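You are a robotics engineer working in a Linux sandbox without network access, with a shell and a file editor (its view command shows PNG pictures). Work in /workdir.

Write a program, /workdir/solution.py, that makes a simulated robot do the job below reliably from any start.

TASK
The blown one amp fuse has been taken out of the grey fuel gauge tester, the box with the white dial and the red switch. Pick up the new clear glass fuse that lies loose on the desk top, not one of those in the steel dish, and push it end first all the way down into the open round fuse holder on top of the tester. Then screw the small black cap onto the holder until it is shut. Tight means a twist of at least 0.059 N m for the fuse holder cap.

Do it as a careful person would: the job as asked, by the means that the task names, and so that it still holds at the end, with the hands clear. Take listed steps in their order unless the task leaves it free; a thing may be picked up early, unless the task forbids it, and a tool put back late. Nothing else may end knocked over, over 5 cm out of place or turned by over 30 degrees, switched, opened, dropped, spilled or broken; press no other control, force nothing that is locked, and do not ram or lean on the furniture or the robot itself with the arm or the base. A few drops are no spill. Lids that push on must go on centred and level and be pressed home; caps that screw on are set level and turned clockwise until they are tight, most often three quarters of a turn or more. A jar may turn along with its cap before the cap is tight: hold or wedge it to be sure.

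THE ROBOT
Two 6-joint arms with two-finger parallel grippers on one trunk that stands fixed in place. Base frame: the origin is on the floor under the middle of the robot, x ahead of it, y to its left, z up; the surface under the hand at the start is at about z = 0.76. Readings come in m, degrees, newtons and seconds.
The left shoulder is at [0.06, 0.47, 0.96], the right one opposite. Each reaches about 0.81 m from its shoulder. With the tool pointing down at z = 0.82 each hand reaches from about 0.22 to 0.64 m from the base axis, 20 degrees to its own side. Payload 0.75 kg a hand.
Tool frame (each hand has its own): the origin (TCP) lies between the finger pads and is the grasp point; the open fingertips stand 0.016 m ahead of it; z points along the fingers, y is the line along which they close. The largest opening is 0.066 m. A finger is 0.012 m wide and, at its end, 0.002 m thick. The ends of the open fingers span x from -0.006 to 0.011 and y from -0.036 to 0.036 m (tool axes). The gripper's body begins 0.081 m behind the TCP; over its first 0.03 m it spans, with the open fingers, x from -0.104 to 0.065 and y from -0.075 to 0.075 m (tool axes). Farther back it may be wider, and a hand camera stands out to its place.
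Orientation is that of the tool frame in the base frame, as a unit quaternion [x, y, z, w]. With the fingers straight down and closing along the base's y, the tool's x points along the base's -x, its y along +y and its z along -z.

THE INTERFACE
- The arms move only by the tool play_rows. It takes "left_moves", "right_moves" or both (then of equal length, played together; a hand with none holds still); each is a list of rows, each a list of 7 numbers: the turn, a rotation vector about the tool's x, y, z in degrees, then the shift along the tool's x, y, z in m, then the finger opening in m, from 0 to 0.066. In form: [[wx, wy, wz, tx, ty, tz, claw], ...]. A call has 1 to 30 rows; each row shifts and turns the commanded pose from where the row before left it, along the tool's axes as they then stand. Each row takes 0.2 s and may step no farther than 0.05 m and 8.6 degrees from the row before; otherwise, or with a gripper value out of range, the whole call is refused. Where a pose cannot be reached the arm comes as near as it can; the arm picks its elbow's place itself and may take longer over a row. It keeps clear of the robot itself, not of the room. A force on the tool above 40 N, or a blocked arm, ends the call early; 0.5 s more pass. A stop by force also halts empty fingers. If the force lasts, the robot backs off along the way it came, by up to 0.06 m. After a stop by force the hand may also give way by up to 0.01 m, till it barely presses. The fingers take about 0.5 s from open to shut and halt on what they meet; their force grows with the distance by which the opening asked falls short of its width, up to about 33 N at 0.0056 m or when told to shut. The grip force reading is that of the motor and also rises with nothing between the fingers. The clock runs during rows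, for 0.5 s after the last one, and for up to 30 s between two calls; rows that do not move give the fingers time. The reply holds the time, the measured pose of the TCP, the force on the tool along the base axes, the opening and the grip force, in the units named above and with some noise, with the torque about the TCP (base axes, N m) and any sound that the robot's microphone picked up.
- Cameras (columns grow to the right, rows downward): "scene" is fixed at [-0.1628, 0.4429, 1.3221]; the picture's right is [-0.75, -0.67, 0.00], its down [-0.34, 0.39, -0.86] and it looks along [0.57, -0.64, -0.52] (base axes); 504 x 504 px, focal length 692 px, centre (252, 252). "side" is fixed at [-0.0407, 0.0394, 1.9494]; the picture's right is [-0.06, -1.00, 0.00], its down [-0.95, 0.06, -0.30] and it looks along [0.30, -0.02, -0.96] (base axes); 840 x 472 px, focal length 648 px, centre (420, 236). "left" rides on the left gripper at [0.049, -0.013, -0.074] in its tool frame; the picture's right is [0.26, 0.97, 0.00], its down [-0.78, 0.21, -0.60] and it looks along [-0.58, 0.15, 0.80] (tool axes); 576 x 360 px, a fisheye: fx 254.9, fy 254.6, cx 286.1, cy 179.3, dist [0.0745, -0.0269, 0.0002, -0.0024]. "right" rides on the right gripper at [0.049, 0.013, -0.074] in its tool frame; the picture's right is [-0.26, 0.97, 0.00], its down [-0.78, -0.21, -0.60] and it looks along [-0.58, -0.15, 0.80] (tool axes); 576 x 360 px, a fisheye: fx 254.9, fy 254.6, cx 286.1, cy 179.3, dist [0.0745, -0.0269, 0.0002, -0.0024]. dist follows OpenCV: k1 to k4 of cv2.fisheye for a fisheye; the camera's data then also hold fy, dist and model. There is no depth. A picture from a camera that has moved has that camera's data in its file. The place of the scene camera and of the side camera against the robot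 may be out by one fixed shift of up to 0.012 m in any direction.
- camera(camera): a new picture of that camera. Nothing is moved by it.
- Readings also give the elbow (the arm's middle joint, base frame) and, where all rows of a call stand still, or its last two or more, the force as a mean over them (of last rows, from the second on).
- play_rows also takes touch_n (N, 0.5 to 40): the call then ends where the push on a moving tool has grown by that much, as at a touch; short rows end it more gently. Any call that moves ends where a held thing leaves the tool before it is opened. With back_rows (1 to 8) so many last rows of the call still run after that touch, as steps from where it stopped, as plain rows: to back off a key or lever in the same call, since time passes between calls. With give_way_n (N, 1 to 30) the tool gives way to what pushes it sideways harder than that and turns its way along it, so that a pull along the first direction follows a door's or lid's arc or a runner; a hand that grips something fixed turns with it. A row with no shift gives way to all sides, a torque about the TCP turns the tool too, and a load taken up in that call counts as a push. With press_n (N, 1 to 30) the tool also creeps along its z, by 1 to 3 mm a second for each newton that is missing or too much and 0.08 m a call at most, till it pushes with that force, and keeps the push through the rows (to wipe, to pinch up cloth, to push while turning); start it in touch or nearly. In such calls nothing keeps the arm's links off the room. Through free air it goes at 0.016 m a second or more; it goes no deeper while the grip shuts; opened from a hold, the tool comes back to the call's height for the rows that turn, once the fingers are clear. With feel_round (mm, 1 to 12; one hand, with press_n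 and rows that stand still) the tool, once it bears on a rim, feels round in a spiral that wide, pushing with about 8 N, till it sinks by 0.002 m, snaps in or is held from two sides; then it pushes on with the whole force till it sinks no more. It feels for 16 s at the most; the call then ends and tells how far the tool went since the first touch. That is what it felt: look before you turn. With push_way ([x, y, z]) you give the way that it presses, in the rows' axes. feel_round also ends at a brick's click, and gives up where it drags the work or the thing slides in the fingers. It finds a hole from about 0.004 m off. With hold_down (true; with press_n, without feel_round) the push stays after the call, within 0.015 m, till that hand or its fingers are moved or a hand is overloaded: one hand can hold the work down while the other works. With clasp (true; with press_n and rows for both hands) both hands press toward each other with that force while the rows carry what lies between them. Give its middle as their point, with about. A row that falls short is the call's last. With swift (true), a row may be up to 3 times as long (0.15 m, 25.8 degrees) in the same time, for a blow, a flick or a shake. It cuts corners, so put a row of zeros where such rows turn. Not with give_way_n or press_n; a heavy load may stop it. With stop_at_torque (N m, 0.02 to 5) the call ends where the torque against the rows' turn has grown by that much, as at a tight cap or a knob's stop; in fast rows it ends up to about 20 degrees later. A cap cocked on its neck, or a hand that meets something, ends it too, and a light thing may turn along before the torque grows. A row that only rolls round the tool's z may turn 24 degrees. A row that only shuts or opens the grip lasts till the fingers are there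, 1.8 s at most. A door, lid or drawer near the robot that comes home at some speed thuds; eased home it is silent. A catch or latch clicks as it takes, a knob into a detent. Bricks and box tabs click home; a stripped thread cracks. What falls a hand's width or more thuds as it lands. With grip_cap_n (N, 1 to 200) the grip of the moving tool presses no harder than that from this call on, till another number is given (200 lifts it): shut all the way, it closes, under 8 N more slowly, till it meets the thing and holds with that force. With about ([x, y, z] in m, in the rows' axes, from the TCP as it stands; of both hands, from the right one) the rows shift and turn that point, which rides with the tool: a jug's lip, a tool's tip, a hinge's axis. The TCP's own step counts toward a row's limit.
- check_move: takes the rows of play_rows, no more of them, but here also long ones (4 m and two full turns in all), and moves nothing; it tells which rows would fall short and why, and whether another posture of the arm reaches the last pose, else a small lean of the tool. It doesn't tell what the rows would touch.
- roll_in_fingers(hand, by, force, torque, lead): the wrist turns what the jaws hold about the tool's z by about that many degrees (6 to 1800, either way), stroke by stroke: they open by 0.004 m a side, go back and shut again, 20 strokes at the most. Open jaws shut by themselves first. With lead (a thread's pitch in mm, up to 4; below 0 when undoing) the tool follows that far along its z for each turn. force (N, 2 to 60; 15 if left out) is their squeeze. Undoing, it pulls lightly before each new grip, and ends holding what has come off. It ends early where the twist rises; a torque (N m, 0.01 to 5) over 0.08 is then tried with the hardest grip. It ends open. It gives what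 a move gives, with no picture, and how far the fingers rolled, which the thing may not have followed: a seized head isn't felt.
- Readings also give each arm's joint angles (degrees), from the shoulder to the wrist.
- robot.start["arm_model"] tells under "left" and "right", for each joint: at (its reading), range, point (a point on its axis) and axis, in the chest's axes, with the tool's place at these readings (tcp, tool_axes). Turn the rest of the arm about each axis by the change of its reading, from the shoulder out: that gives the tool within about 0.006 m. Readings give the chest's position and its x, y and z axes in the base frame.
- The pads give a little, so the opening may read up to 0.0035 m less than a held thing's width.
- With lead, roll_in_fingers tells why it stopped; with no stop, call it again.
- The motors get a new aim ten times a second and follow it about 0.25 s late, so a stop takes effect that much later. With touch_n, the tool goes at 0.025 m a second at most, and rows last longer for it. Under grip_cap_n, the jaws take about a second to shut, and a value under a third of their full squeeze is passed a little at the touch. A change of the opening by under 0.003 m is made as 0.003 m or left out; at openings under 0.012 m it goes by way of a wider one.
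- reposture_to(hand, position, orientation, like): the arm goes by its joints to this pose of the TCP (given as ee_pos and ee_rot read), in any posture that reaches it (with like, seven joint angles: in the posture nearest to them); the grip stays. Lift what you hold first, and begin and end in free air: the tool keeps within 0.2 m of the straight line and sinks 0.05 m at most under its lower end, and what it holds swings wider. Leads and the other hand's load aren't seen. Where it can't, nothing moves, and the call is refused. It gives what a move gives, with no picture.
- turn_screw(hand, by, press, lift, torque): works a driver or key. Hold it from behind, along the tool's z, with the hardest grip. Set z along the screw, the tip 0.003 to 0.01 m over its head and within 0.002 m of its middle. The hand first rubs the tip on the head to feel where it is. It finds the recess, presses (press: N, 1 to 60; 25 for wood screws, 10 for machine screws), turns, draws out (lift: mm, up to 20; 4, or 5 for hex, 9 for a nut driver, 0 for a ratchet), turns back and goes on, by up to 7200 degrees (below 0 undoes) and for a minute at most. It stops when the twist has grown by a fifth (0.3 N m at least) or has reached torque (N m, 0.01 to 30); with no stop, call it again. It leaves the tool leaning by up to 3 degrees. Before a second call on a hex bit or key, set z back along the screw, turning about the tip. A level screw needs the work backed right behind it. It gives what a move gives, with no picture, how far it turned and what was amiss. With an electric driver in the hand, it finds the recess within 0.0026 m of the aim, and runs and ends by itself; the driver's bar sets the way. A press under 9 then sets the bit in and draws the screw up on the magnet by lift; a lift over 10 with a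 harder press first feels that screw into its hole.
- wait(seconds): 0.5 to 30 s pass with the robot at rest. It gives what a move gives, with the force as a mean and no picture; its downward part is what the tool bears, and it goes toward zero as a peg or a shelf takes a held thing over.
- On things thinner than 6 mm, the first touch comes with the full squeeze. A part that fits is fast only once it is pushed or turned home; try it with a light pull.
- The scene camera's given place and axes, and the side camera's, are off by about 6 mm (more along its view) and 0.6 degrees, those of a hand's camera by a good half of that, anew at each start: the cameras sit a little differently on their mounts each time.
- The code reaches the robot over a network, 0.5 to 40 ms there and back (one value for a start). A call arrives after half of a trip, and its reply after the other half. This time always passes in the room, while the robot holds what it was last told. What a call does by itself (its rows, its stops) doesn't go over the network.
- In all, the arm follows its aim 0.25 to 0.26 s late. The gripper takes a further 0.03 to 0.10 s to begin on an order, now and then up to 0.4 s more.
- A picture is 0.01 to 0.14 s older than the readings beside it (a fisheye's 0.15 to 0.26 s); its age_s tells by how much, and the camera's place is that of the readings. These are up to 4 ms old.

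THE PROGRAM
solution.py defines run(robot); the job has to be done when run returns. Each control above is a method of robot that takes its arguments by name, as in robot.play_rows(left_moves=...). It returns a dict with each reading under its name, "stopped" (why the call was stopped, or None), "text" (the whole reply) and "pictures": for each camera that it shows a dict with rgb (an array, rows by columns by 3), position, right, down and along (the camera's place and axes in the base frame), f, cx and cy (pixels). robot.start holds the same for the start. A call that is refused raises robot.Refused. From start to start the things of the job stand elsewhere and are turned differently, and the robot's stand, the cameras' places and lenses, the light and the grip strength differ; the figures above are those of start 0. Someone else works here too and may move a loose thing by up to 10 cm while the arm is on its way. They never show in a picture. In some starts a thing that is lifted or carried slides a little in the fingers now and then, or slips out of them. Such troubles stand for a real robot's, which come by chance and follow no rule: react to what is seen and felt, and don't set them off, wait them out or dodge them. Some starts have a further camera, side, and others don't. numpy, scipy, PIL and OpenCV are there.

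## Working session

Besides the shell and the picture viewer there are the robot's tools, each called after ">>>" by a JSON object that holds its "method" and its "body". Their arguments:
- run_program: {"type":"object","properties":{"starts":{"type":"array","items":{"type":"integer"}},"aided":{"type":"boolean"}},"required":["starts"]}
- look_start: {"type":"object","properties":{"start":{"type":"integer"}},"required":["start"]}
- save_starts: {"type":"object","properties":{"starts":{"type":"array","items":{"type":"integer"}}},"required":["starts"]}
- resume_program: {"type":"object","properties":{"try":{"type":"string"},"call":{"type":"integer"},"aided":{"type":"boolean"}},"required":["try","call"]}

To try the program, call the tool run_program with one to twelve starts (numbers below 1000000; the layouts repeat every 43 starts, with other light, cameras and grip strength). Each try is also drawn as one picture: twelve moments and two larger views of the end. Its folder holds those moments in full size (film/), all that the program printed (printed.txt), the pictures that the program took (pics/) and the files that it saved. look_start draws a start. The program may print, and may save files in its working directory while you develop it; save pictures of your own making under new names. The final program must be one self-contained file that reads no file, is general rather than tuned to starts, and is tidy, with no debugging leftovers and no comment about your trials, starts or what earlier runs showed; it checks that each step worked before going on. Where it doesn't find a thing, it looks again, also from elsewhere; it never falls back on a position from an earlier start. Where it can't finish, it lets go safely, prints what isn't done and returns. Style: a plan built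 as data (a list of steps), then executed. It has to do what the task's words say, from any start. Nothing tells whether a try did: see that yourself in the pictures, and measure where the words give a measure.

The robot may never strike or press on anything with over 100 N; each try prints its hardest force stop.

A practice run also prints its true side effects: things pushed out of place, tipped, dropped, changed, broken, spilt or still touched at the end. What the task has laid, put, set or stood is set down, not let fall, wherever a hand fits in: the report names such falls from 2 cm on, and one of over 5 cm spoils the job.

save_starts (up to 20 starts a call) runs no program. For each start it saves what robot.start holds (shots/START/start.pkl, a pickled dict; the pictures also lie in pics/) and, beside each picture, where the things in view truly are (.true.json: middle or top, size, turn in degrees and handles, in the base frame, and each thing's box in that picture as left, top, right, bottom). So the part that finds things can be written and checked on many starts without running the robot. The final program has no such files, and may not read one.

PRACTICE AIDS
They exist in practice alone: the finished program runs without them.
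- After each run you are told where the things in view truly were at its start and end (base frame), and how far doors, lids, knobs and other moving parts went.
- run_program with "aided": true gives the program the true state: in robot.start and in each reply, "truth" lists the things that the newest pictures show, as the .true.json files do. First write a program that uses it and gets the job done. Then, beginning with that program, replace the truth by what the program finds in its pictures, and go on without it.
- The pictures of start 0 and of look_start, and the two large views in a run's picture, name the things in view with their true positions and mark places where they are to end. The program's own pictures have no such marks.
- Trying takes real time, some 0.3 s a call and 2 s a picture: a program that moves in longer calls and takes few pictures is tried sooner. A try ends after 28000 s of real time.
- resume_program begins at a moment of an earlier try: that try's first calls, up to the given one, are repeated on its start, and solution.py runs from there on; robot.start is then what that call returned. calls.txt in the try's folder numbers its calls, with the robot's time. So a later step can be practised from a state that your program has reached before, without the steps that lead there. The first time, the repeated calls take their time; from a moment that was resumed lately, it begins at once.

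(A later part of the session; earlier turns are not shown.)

View /workdir/view/scenes0.png

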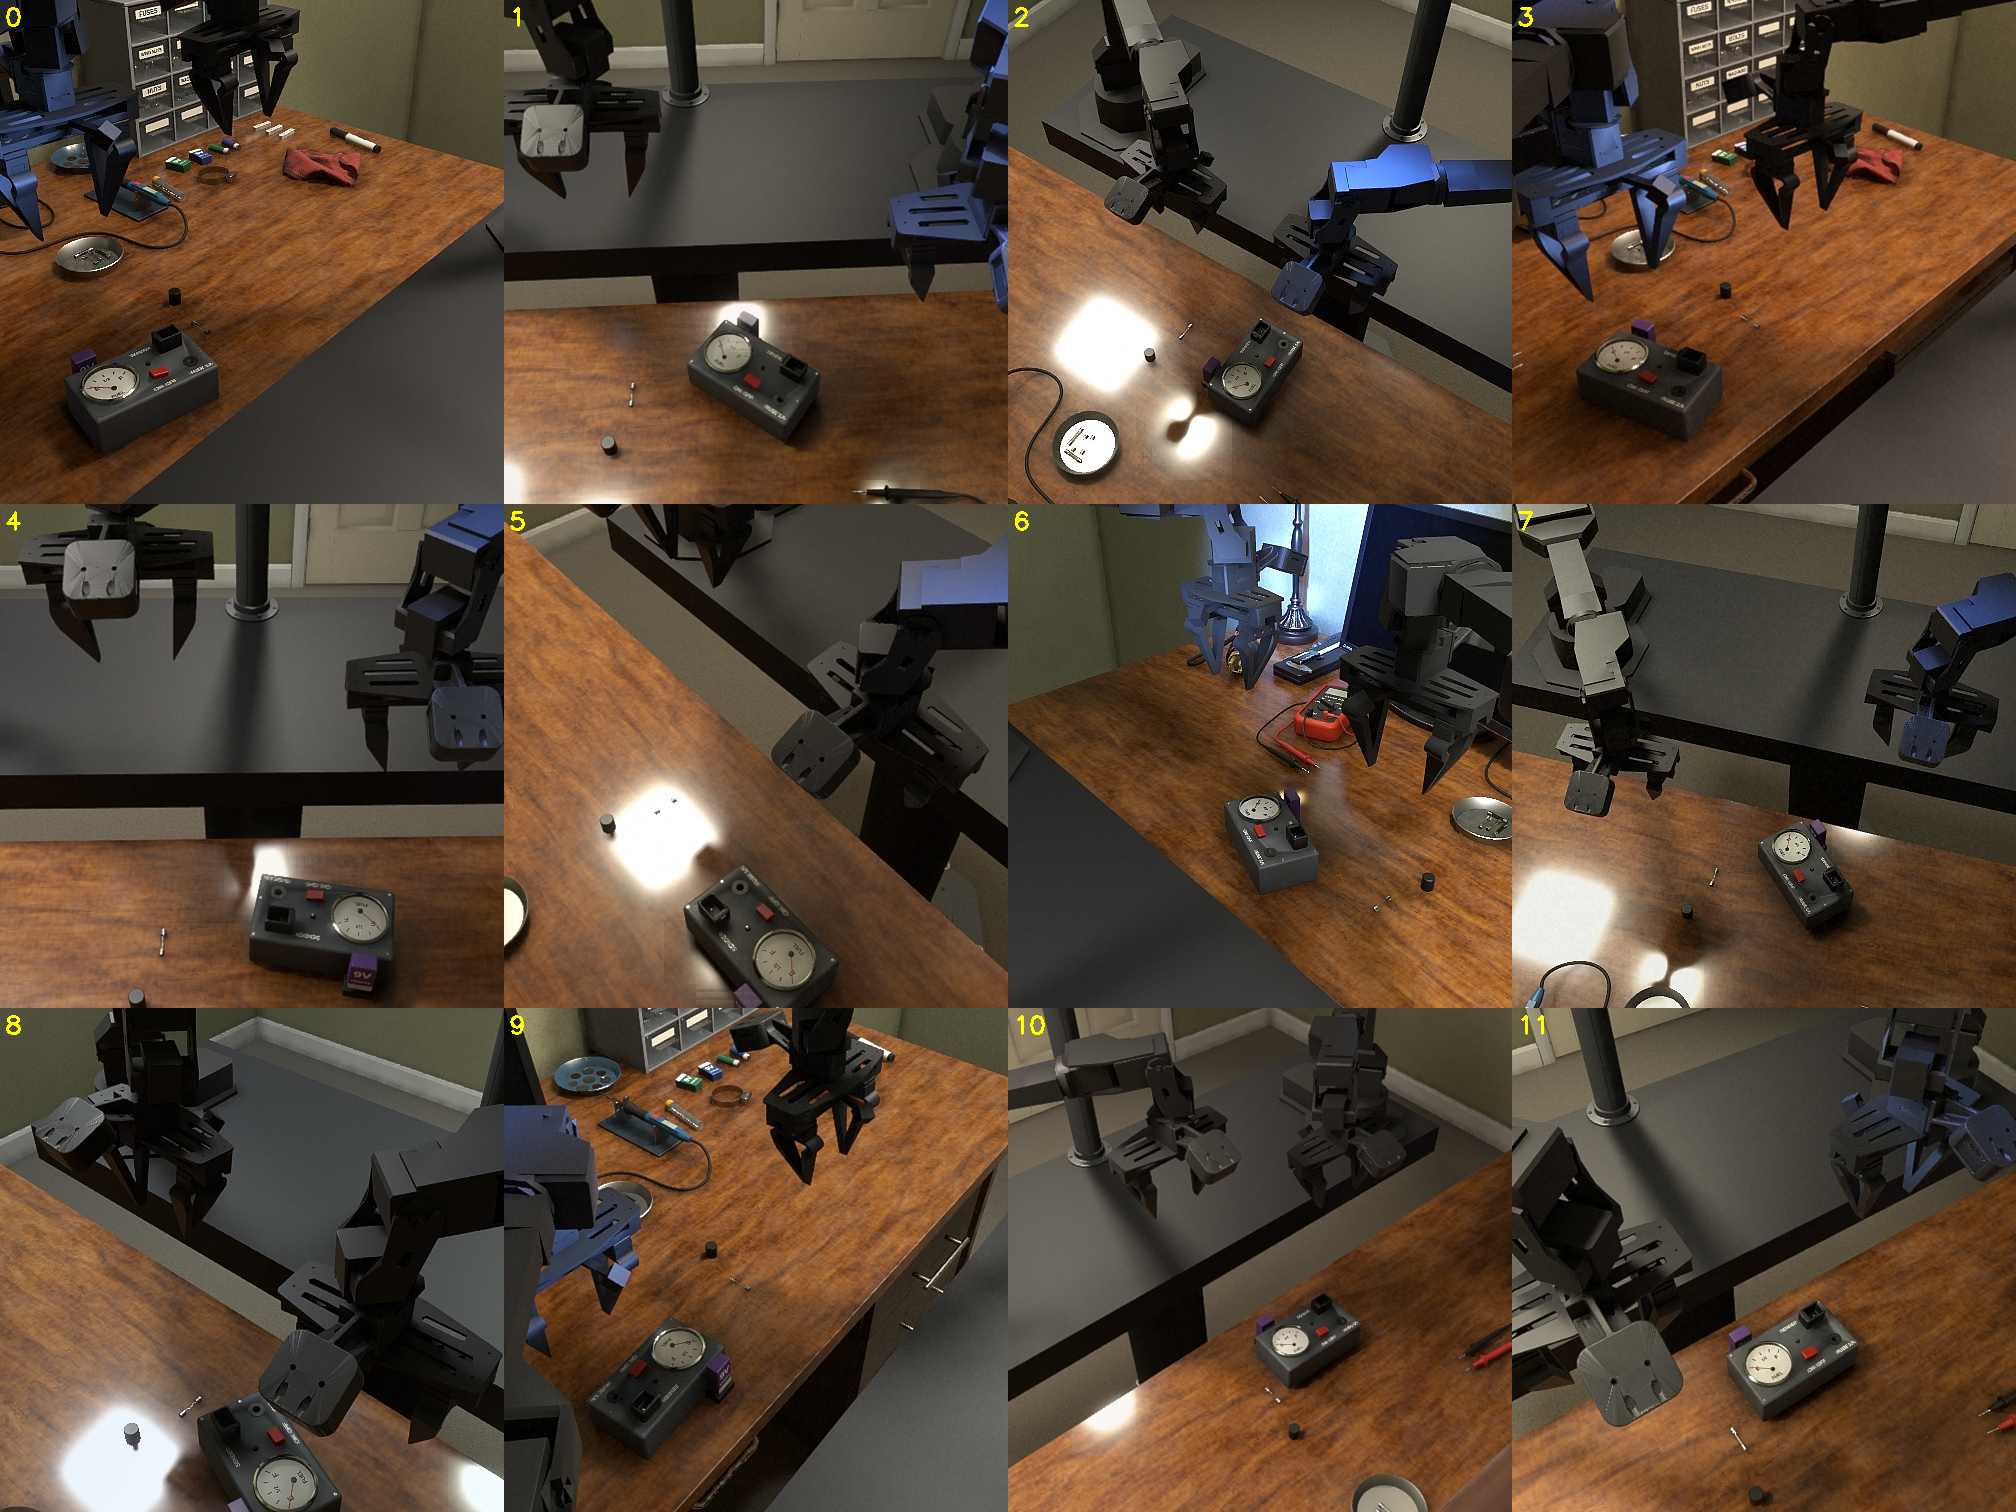

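>>> {"method": "look_start", "body": {"start": 26}}

```text
t: 0.0
left_ee_pos: [0.3553, 0.4623, 1.0876]
left_ee_rot: [0.002, 1.0, 0.0, -0.004]
left_contact_force: [-0.4, -0.1, 0.9]
left_wrist_torque: [-0.03, 0.03, -0.02]
left_opening: 0.0659
left_grip_force: 0.0
left_joint angles: [1.5, -11.6, 0.0, 97.5, 0.0, 94.6, 1.2]
left_elbow: [0.058, 0.47, 1.266]
right_ee_pos: [0.354, -0.0004, 0.978]
right_ee_rot: [-0.001, 1.0, -0.007, -0.004]
right_contact_force: [-0.3, 0.0, 0.6]
right_wrist_torque: [0.04, -0.02, 0.0]
right_opening: 0.0659
right_grip_force: 0.1
right_joint angles: [58.0, 48.6, 0.0, 29.1, 0.0, 103.3, 57.9]
right_elbow: [0.2, -0.2461, 1.114]
chest position: [0.0001, -0.0001, 0.9599]
chest axes: [[1.0, 0.0, 0.0], [0.0, 1.0, 0.0], [0.0, 0.0, 1.0]]
pictures: runs/003_start26/pics/000_scene.png, runs/003_start26/pics/000_right.png, runs/003_start26/pics/000_left.png, runs/003_start26/pics/000_side.png
```

View /workdir/runs/003_start26/pics/000_side.png

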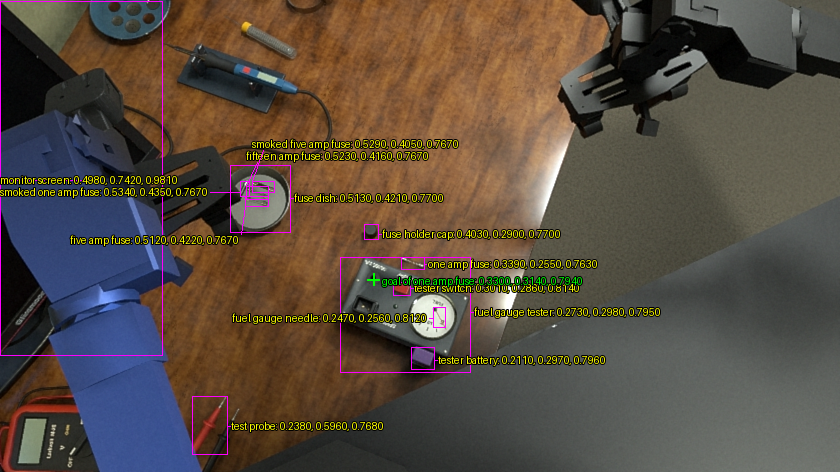

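```bash
cd /workdir; python3 -c "
import cv2,numpy as np
ims=[cv2.imread(f'shots/{s}/pics/000_{h}.png') for s in [1,5,7,8,9,26] for h in ['right','left']]
cv2.imwrite(f'view/hands.png',np.vstack([np.hstack(ims[r*3:r*3+3]) for r in range(4)]))
a=cv2.imread('shots/5/pics/000_scene.png')[340:504,160:350]
b=cv2.imread('shots/0/pics/000_scene.png')[300:464,50:240]
cv2.imwrite('view/z.png',cv2.resize(np.hstack([a,b]),None,fx=4.5,fy=4.5,interpolation=cv2.INTER_CUBIC))
"
```

```text
(no output)
```

View /workdir/view/hands.png

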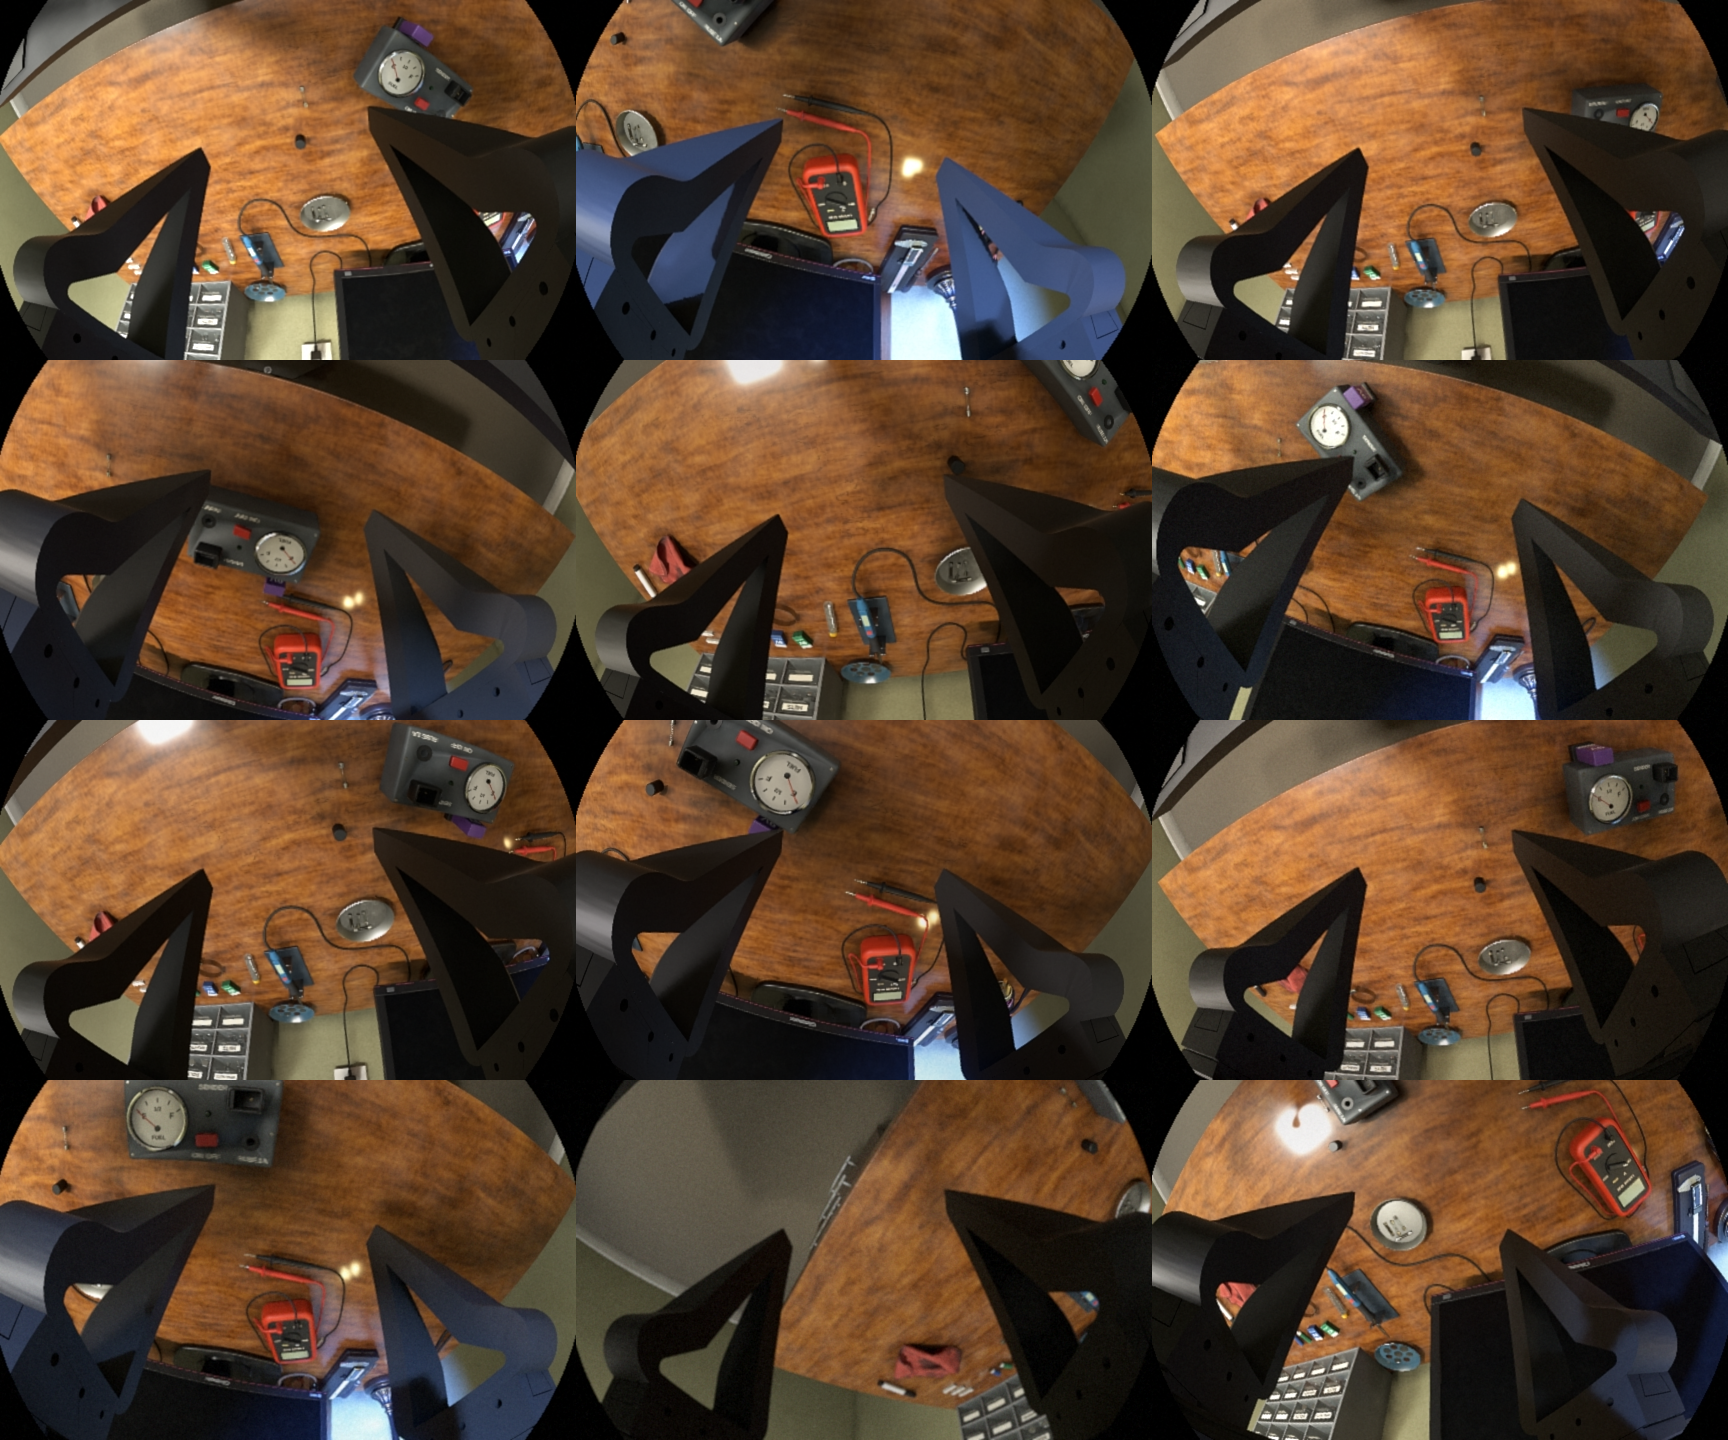

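View /workdir/view/z.png

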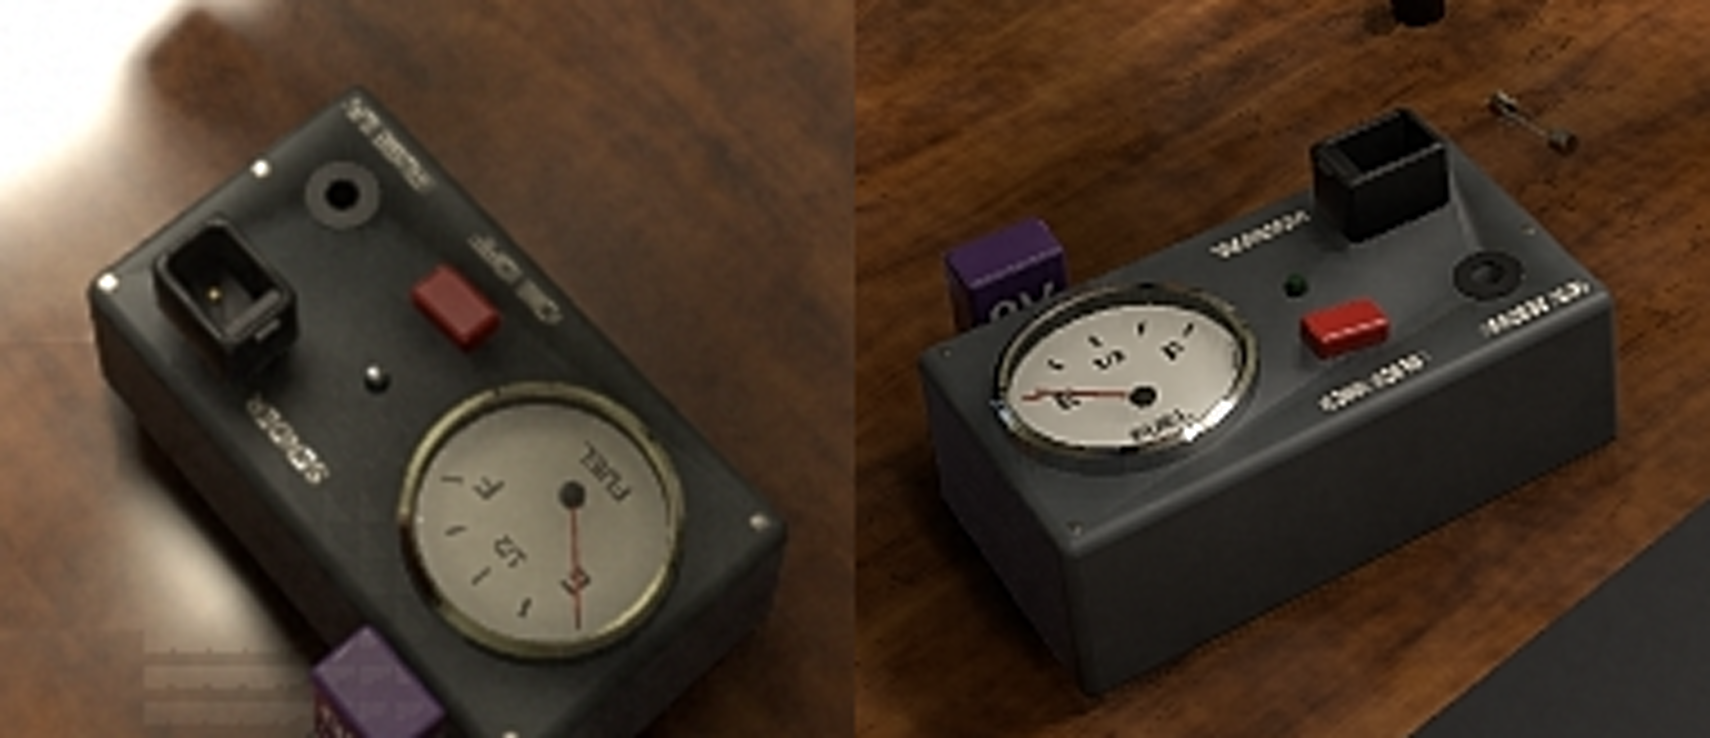

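```bash
cd /workdir; mkdir -p dev; cat > dev/base0.py <<'E'
import numpy as np, pickle, time
from scipy.spatial.transform import Rotation as Rot
np.set_printoptions(precision=4, suppress=True, linewidth=150)
LOG=[]
def rv(v): return Rot.from_rotvec(v).as_matrix()
def tool(yaw=0.0, tilt=0.0):
    return rv([0,0,np.radians(yaw)])@np.diag([-1.,1,-1])@rv([0,np.radians(-tilt),0])
class Arm:
    def __init__(s,robot,h):
        s.r=robot; s.h=h; s.upd(robot.start); s.cp,s.cR=s.p.copy(),s.R.copy(); s.claw=s.last[h+'_opening']
        s.claw=min(0.066,max(0,s.claw))
    def upd(s,rep):
        s.last=rep; s.p=np.array(rep[s.h+'_ee_pos']); s.R=Rot.from_quat(rep[s.h+'_ee_rot']).as_matrix()
    def rows(s,p,R,step=0.03,ang=6.0,n=None):
        w=Rot.from_matrix(s.cR.T@R).as_rotvec(); d=p-s.cp
        n=n or max(1,int(np.ceil(max(np.linalg.norm(d)/step,np.degrees(np.linalg.norm(w))/ang))))
        return [list(np.degrees(w/n))+list((s.cR@rv(w*i/n)).T@d/n)+[s.claw] for i in range(n)]
    def play(s,rows,**kw):
        rows=[[float(x) for x in r] for r in rows]
        for i in range(0,len(rows),30):
            rep=s.r.play_rows(**{s.h+'_moves':rows[i:i+30]},**kw); s.upd(rep); log('move',s,rep)
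            if rep['stopped']: print('STOP',rep['stopped']); break
        return rep
    def go(s,p,R=None,step=0.03,ang=6.0,n=None,**kw):
        p=np.array(p,float); R=s.cR if R is None else R
        rows=s.rows(p,R,step,ang,n); s.cp,s.cR=p,R
        rep=s.play(rows,**kw)
        print(s.h,'cmd',p,'err mm',(s.p-p)*1e3,'rot',np.degrees(Rot.from_matrix(s.R@R.T).as_rotvec()),'F',rep[s.h+'_contact_force'],'t',rep['t'])
        return rep
    def grip(s,c,n=1,**kw):
        s.claw=c; rep=s.play([[0]*6+[c]]*n,**kw); print('grip',c,rep[s.h+'_opening'],rep[s.h+'_grip_force']); return rep
    def pic(s,tag='',cam=None):
        rep=s.r.camera(camera=cam or s.h); s.upd(rep); log('pic '+tag,s,rep); return rep['pictures'][cam or s.h]
def log(tag,a,rep):
    LOG.append(dict(tag=tag,h=a.h,cp=a.cp.copy(),cR=a.cR.copy(),rep=rep))
def dump():
    pickle.dump(LOG,open('log.pkl','wb'))
def T(rep,name):
    for t in rep['truth']:
        if t['name']==name: return t
E
cat > dev/e1.py <<'E'
def run(robot):
    try:
        print(robot.start.keys()); print([m for m in dir(robot) if not m.startswith('_')])
        r=Arm(robot,'right'); l=Arm(robot,'left')
        t0=time.time()
        rep=r.go(r.cp); print(rep.keys(), list(rep.get('pictures',{}).keys())); print(rep['text']); print(time.time()-t0)
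        r.go(r.cp); r.go(r.cp)
        l.go([0.3,0.4,1.1])
        c=np.array([0.32,0.07,0.81])
        for yaw,tilt,h,dx in [(0,0,0.10,0),(30,0,0.06,0.02),(60,0,0.04,0.02),(90,0,0.05,0),(52,25,0.08,0),(52,40,0.06,0),(100,20,0.07,0),(140,0,0.05,0),(0,20,0.06,0),(-40,0,0.05,0)]:
            R=tool(yaw,tilt)
            r.go(c+[0,0,h]-R[:,0]*dx,R)
            t0=time.time(); rep=r.pic('tester'); print(time.time()-t0)
        hold=np.array([0.288,0.033,0.81])
        for yaw,tilt,h in [(0,0,0.05),(45,0,0.045),(90,0,0.045),(52,30,0.045)]:
            R=tool(yaw,tilt)
            r.go(hold+[0,0,h],R); r.pic('holder')
        r.go([0.37,-0.06,0.90],tool(0,0)); r.pic('fuse')
        r.go([0.37,-0.06,0.83],tool(0,0)); r.pic('fuse')
        r.go([0.37,-0.06,0.80],tool(0,0)); r.pic('fuse')
        for i in range(8): r.go(r.cp+[0.0007,0,0])
        for i in range(8): r.go(r.cp+[0,0.0007,0])
        for i in range(8): r.go(r.cp+[0,0,0.0007])
        r.go([0.44,-0.08,0.83],tool(0,0)); r.pic('cap')
        r.go([0.44,-0.08,0.82],tool(0,35)); r.pic('cap')
        r.go([0.40,-0.15,0.85],tool(0,0))
        for c in [0.04,0.02,0.0065,0.0]:
            r.grip(c,2); r.pic('fingers')
        print(r.last['text'])
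    finally:
        dump()
E
cat dev/base0.py dev/e1.py > solution.py
```

```text
(no output)
```

>>> {"method": "run_program", "body": {"starts": [0], "aided": true}}

```text
start 0: the program crashed; ended at 7 s after 6 calls; force stops 0; side effects: none; picture: runs/004_start0/film.png
truly, at the start (base frame, m): one amp fuse middle [0.37, -0.06, 0.763], turned -90.0 degrees; tester fuse holder top [0.288, 0.033, 0.794], turned -102.0 degrees; fuel gauge tester middle [0.327, 0.078, 0.795], turned -102.0 degrees; fuel gauge needle middle [0.327, 0.127, 0.812], turned to -0.0 degrees (shut 0.0, open 100.0); tester switch middle [0.297, 0.073, 0.814], turned to -10.0 degrees (shut -10.0, open 10.0); tester battery middle [0.378, 0.113, 0.796], turned -102.0 degrees; fuse holder cap middle [0.44, -0.08, 0.77], turned -90.0 degrees; test probe middle [0.514, 0.262, 0.768], turned 108.0 degrees; test probe middle [0.54, 0.253, 0.768], turned 104.0 degrees; smoked five amp fuse middle [0.61, -0.088, 0.767], turned -90.0 degrees; red lead plug middle [0.628, 0.27, 0.797], turned -70.0 degrees; five amp fuse middle [0.61, -0.064, 0.767], turned -85.0 degrees; fuse dish middle [0.61, -0.065, 0.77], turned -90.0 degrees; fifteen amp fuse middle [0.614, -0.076, 0.767], turned -95.0 degrees; black lead plug middle [0.61, 0.302, 0.797], turned -70.0 degrees; smoked one amp fuse middle [0.635, -0.07, 0.767], turned 0.0 degrees
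truly, at the end (base frame, m): one amp fuse middle [0.37, -0.06, 0.763], turned -90.0 degrees; tester fuse holder top [0.288, 0.033, 0.794], turned -102.0 degrees; fuel gauge tester middle [0.327, 0.078, 0.795], turned -102.0 degrees; tester switch middle [0.297, 0.073, 0.814], turned to -10.0 degrees (shut -10.0, open 10.0); fuel gauge needle middle [0.327, 0.127, 0.812], turned to -0.0 degrees (shut 0.0, open 100.0); tester battery middle [0.378, 0.113, 0.796], turned -102.0 degrees; fuse holder cap middle [0.44, -0.08, 0.77], turned -90.0 degrees; test probe middle [0.514, 0.262, 0.768], turned 108.0 degrees; test probe middle [0.54, 0.253, 0.768], turned 104.0 degrees; five amp fuse middle [0.61, -0.064, 0.767], turned -85.0 degrees; fuse dish middle [0.61, -0.065, 0.77], turned -90.0 degrees; fifteen amp fuse middle [0.614, -0.076, 0.767], turned -95.0 degrees; smoked five amp fuse middle [0.61, -0.088, 0.767], turned -90.0 degrees; smoked one amp fuse middle [0.635, -0.07, 0.767], turned 0.0 degrees; red lead plug middle [0.628, 0.27, 0.797], turned -70.0 degrees; black lead plug middle [0.61, 0.302, 0.797], turned -70.0 degrees
truly, parts that move: fuel gauge needle turns from 0 (shut) to 100 (open) degrees: -0 at the start, -0 to -0 on the way, -0 at the end; tester switch turns from -10 (shut) to 10 (open) degrees: -10 at the start, -10 to -10 on the way, -10 at the end
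t_force', 'left_mean force', 'left_wrist_torque', 'left_opening', 'left_grip_force', 'left_joint angles', 'left_elbow', 'right_ee_pos', 'right_ee_rot', 'right_contact_force', 'right_mean force', 'right_wrist_torque', 'right_opening', 'right_grip_force', 'right_joint angles', 'right_elbow', "right joints allow a turn about the tool's z of", 'chest position', 'chest axes', 'truth', 'pictures']) []
t: 0.8
left_ee_pos: [0.3289, 0.1319, 1.025]
left_ee_rot: [0.001, 1.0, 0.007, -0.005]
left_contact_force: [-3.8, 5.6, -3.8]
left_mean force: [-3.1, 3.64, -3.28]
left_wrist_torque: [-0.33, -0.18, -0.02]
left_opening: 0.066
left_grip_force: 0.0
left_joint angles: [51.5, 15.1, 0.0, 76.7, 0.0, 89.2, 51.4]
left_elbow: [0.1438, 0.364, 1.2339]
right_ee_pos: [0.3343, -0.1165, 1.0519]
right_ee_rot: [0.0, 1.0, -0.005, -0.003]
right_contact_force: [3.4, 5.0, 3.8]
right_mean force: [2.89, 3.23, 3.4]
right_wrist_torque: [-0.24, 0.35, 0.06]
right_opening: 0.066
right_grip_force: 0.2
right_joint angles: [52.2, 18.4, 0.0, 66.8, -0.1, 95.6, 52.1]
right_elbow: [0.152, -0.3509, 1.2259]
right joints allow a turn about the tool's z of: [120.0, -220.0]
chest position: [-0.0, 0.0, 0.9598]
chest axes: [[1.0, 0.0, 0.0], [0.0, 1.0, 0.0], [0.0, 0.0, 1.0]]
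0.7210569381713867
right cmd [ 0.3341 -0.1164  1.0519] err mm [ 0.2 -0.1 -0.1] rot [ 0.     -0.1146  0.0006] F [3.5, 2.9, 3.2] t 1.5
right cmd [ 0.3341 -0.1164  1.0519] err mm [ 0.2 -0.1 -0.1] rot [ 0.     -0.1146  0.0006] F [3.3, 3.7, 3.2] t 2.3
left cmd [0.3 0.4 1.1] err mm [ 3.1 -1.5 -1.5] rot [-0.6875  0.0007  0.0028] F [11.5, -4.0, 6.9] t 4.8
right cmd [0.32 0.07 0.91] err mm [  2.3 -20.6  13.4] rot [-0.4584  0.      0.    ] F [-0.9, -3.5, 1.8] t 7.0
Traceback (most recent call last):
  File "solution.py", line 53, in run
    t0=time.time(); rep=r.pic('tester'); print(time.time()-t0)
                        ~~~~~^^^^^^^^^^
  File "solution.py", line 33, in pic
    rep=s.r.camera(camera=cam or s.h); s.upd(rep); log('pic '+tag,s,rep); return rep['pictures'][cam or s.h]
                                       ~~~~~^^^^^
  File "solution.py", line 13, in upd
    s.last=rep; s.p=np.array(rep[s.h+'_ee_pos']); s.R=Rot.from_quat(rep[s.h+'_ee_rot']).as_matrix()
                             ~~~^^^^^^^^^^^^^^^
KeyError: 'right_ee_pos'
```

```bash
cd /workdir; sed -i "s/rep=s.r.camera(camera=cam or s.h); s.upd(rep); log/rep=s.r.camera(camera=cam or s.h); log/" dev/base0.py
sed -i "s/LOG.append(dict(tag=tag,h=a.h,/LOG.append(dict(tag=tag,h=a.h,p=a.p.copy(),R=a.R.copy(),q=a.last[a.h+'_joint angles'],/" dev/base0.py
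sed -i "s/c=np.array(\[0.32,0.07,0.81\])/c=np.array([0.305,0.04,0.81])/" dev/e1.py
cat dev/base0.py dev/e1.py > solution.py; ls runs/004_start0; cat runs/004_start0/calls.txt; head -c 1500 runs/004_start0/printed.txt
```

```text
calls.txt
film
film.png
log.pkl
pics
printed.txt
solution.py
1 0.8 s play_rows
2 1.5 s play_rows
3 2.3 s play_rows
4 4.8 s play_rows
5 7.0 s play_rows
6 7.0 s camera
dict_keys(['stopped', 'text', 't', 'left_ee_pos', 'left_ee_rot', 'left_contact_force', 'left_wrist_torque', 'left_opening', 'left_grip_force', 'left_joint angles', 'left_elbow', 'right_ee_pos', 'right_ee_rot', 'right_contact_force', 'right_wrist_torque', 'right_opening', 'right_grip_force', 'right_joint angles', 'right_elbow', 'chest position', 'chest axes', 'truth', 'pictures', 'arm_model'])
['Refused', 'start']
right cmd [ 0.3341 -0.1164  1.0519] err mm [ 0.2 -0.1  0. ] rot [ 0.     -0.1146  0.0006] F [3.4, 5.0, 3.8] t 0.8
dict_keys(['stopped', 'text', 't', 'left_ee_pos', 'left_ee_rot', 'left_contact_force', 'left_mean force', 'left_wrist_torque', 'left_opening', 'left_grip_force', 'left_joint angles', 'left_elbow', 'right_ee_pos', 'right_ee_rot', 'right_contact_force', 'right_mean force', 'right_wrist_torque', 'right_opening', 'right_grip_force', 'right_joint angles', 'right_elbow', "right joints allow a turn about the tool's z of", 'chest position', 'chest axes', 'truth', 'pictures']) []
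t: 0.8
left_ee_pos: [0.3289, 0.1319, 1.025]
left_ee_rot: [0.001, 1.0, 0.007, -0.005]
left_contact_force: [-3.8, 5.6, -3.8]
left_mean force: [-3.1, 3.64, -3.28]
left_wrist_torque: [-0.33, -0.18, -0.02]
left_opening: 0.066
left_grip_force: 0.0
left_joint angles: [51.5, 15.1, 0.0, 76.7, 0.0, 89.2, 51.4]
left_elbow: [0.1438, 0.364, 1.2339]
right_ee_pos: [0.3343, -0.1165, 1.0519]
right_ee_rot: [0.0, 1.0, -0.005, -0.003]
right_contact_force: [3.4, 5.0, 3.8]
right_mean force: [2.89, 3.23, 3.4]
r
```

>>> {"method": "run_program", "body": {"starts": [0], "aided": true}}

```text
start 0: the program ran to its end; ended at 68 s after 75 calls; force stops 0; side effects: none; picture: runs/005_start0/film.png
truly, at the start (base frame, m): one amp fuse middle [0.37, -0.06, 0.763], turned -90.0 degrees; tester fuse holder top [0.288, 0.033, 0.794], turned -102.0 degrees; fuel gauge tester middle [0.327, 0.078, 0.795], turned -102.0 degrees; fuel gauge needle middle [0.327, 0.127, 0.812], turned to -0.0 degrees (shut 0.0, open 100.0); tester switch middle [0.297, 0.073, 0.814], turned to -10.0 degrees (shut -10.0, open 10.0); tester battery middle [0.378, 0.113, 0.796], turned -102.0 degrees; fuse holder cap middle [0.44, -0.08, 0.77], turned -90.0 degrees; test probe middle [0.514, 0.262, 0.768], turned 108.0 degrees; test probe middle [0.54, 0.253, 0.768], turned 104.0 degrees; smoked five amp fuse middle [0.61, -0.088, 0.767], turned -90.0 degrees; red lead plug middle [0.628, 0.27, 0.797], turned -70.0 degrees; five amp fuse middle [0.61, -0.064, 0.767], turned -85.0 degrees; fuse dish middle [0.61, -0.065, 0.77], turned -90.0 degrees; fifteen amp fuse middle [0.614, -0.076, 0.767], turned -95.0 degrees; black lead plug middle [0.61, 0.302, 0.797], turned -70.0 degrees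; smoked one amp fuse middle [0.635, -0.07, 0.767], turned 0.0 degrees
truly, at the end (base frame, m): one amp fuse middle [0.37, -0.06, 0.763], turned -90.0 degrees; tester fuse holder top [0.293, 0.048, 0.794], turned -100.0 degrees; fuel gauge tester middle [0.33, 0.094, 0.795], turned -100.0 degrees; fuse holder cap middle [0.44, -0.08, 0.77], turned -90.0 degrees; smoked five amp fuse middle [0.61, -0.088, 0.767], turned -90.0 degrees; fifteen amp fuse middle [0.614, -0.076, 0.767], turned -95.0 degrees; five amp fuse middle [0.61, -0.064, 0.767], turned -85.0 degrees; fuse dish middle [0.61, -0.065, 0.77], turned -90.0 degrees; smoked one amp fuse middle [0.635, -0.07, 0.767], turned 0.0 degrees; tester switch middle [0.3, 0.088, 0.814], turned to -10.0 degrees (shut -10.0, open 10.0); tester battery middle [0.38, 0.131, 0.796], turned -100.0 degrees; fuel gauge needle middle [0.328, 0.143, 0.812], turned to 0.0 degrees (shut 0.0, open 100.0); soldering iron middle [0.721, -0.23, 0.8], turned 0.0 degrees; soldering iron stand middle [0.73, -0.23, 0.785], turned 0.0 degrees; solder dispenser middle [0.72, -0.311, 0.768], turned -10.0 degrees; monitor power key middle [0.74, -0.037, 0.842], slid to -0.0 (shut 0.0, open 0.001)
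truly, parts that move: fuel gauge needle turns from 0 (shut) to 100 (open) degrees: -0 at the start, -0 to -0 on the way, 0 at the end; tester switch turns from -10 (shut) to 10 (open) degrees: -10 at the start, -10 to -10 on the way, -10 at the end; monitor power key slides from 0 (shut) to 1 (open) mm: -0 at the start, -0 to -0 on the way, -0 at the end
0.2292 -0.2292 -0.1146] F [-12.4, -17.7, 1.4] t 51.2
right cmd [ 0.3756 -0.0551  0.8   ] err mm [ 0.8 -1.6  3.7] rot [ 0.2292 -0.2292 -0.1146] F [-12.4, -19.2, 1.5] t 51.9
right cmd [ 0.3756 -0.0544  0.8   ] err mm [ 1.  -1.   2.9] rot [ 0.2292 -0.2292 -0.1146] F [-13.9, -18.2, 0.9] t 52.7
right cmd [ 0.3756 -0.0544  0.8007] err mm [ 1.  -0.9  2.3] rot [ 0.2292 -0.2292 -0.1146] F [-12.5, -17.7, 0.8] t 53.4
right cmd [ 0.3756 -0.0544  0.8014] err mm [ 0.8 -1.1  1.7] rot [ 0.1146 -0.2292  0.    ] F [-13.3, -17.2, 1.3] t 54.2
right cmd [ 0.3756 -0.0544  0.8021] err mm [ 0.7 -1.2  1.2] rot [ 0.     -0.2292  0.    ] F [-10.3, -14.2, -0.6] t 54.9
right cmd [ 0.3756 -0.0544  0.8028] err mm [ 0.7 -1.   0.6] rot [ 0.1146 -0.2292  0.    ] F [-9.4, -13.6, 1.1] t 55.7
right cmd [ 0.3756 -0.0544  0.8035] err mm [ 0.1 -1.5  0.3] rot [ 0.     -0.1146  0.    ] F [-9.3, -12.6, -0.5] t 56.4
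right cmd [ 0.3756 -0.0544  0.8042] err mm [ 0.1 -1.3 -0.3] rot [ 0.     -0.1146  0.    ] F [-8.1, -11.9, 0.0] t 57.2
right cmd [ 0.3756 -0.0544  0.8049] err mm [ 0.  -1.5 -0.9] rot [-0.1146 -0.1146  0.    ] F [-6.6, -9.6, 0.1] t 57.9
right cmd [ 0.3756 -0.0544  0.8056] err mm [-0.2 -1.6 -1.5] rot [-0.2292  0.      0.    ] F [-5.3, -7.2, -1.0] t 58.7
right cmd [ 0.44 -0.08  0.83] err mm [-1.7  1.6  2.6] rot [ 0.1146 -0.3438 -0.1146] F [-17.6, -18.1, -0.2] t 59.8
right cmd [ 0.44 -0.08  0.82] err mm [ -0.1  -2.5 -12.7] rot [-1.0237  1.1735 -0.563 ] F [11.8, 16.3, -7.0] t 61.6
right cmd [ 0.4  -0.15  0.85] err mm [ -4.1  -2.  -13.5] rot [-0.9167  1.0313 -0.1146] F [-1.6, -0.5, -8.8] t 63.5
grip 0.04 0.04 0.1
grip 0.02 0.02 0.0
grip 0.0065 0.006 0.1
grip 0.0 0.0 26.3
t: 68.2
left_ee_pos: [0.2998, 0.4015, 1.0996]
left_ee_rot: [0.0, 1.0, -0.001, -0.004]
left_contact_force: [1.7, -0.9, 0.0]
left_mean force: [1.73, -0.66, 0.43]
left_wrist_torque: [-0.01, 0.01, 0.01]
left_opening: 0.066
left_grip_force: 0.1
left_joint angles: [15.8, -20.0, 0.0, 102.9, 0.2, 97.6, 15.8]
left_elbow: [0.0149, 0.483, 1.262]
right_ee_pos: [0.3971, -0.1507, 0.8398]
right_ee_rot: [0.0, 1.0, -0.006, -0.007]
right_contact_force: [8.0, 8.4, -4.4]
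right_mean force: [6.87, 6.5, -4.87]
right_wrist_torque: [-0.24, 0.35, -0.02]
right_opening: 0.0
right_grip_force: 26.3
right_joint angles: [43.4, 31.2, 0.0, 88.0, 0.1, 61.9, 43.3]
right_elbow: [0.2099, -0.328, 1.186]
right joints allow a turn about the tool's z of: [130.0, -210.0]
chest position: [-0.0, 0.0, 0.9598]
chest axes: [[1.0, 0.0, 0.0], [0.0, 1.0, 0.0], [0.0, 0.0, 1.0]]
```

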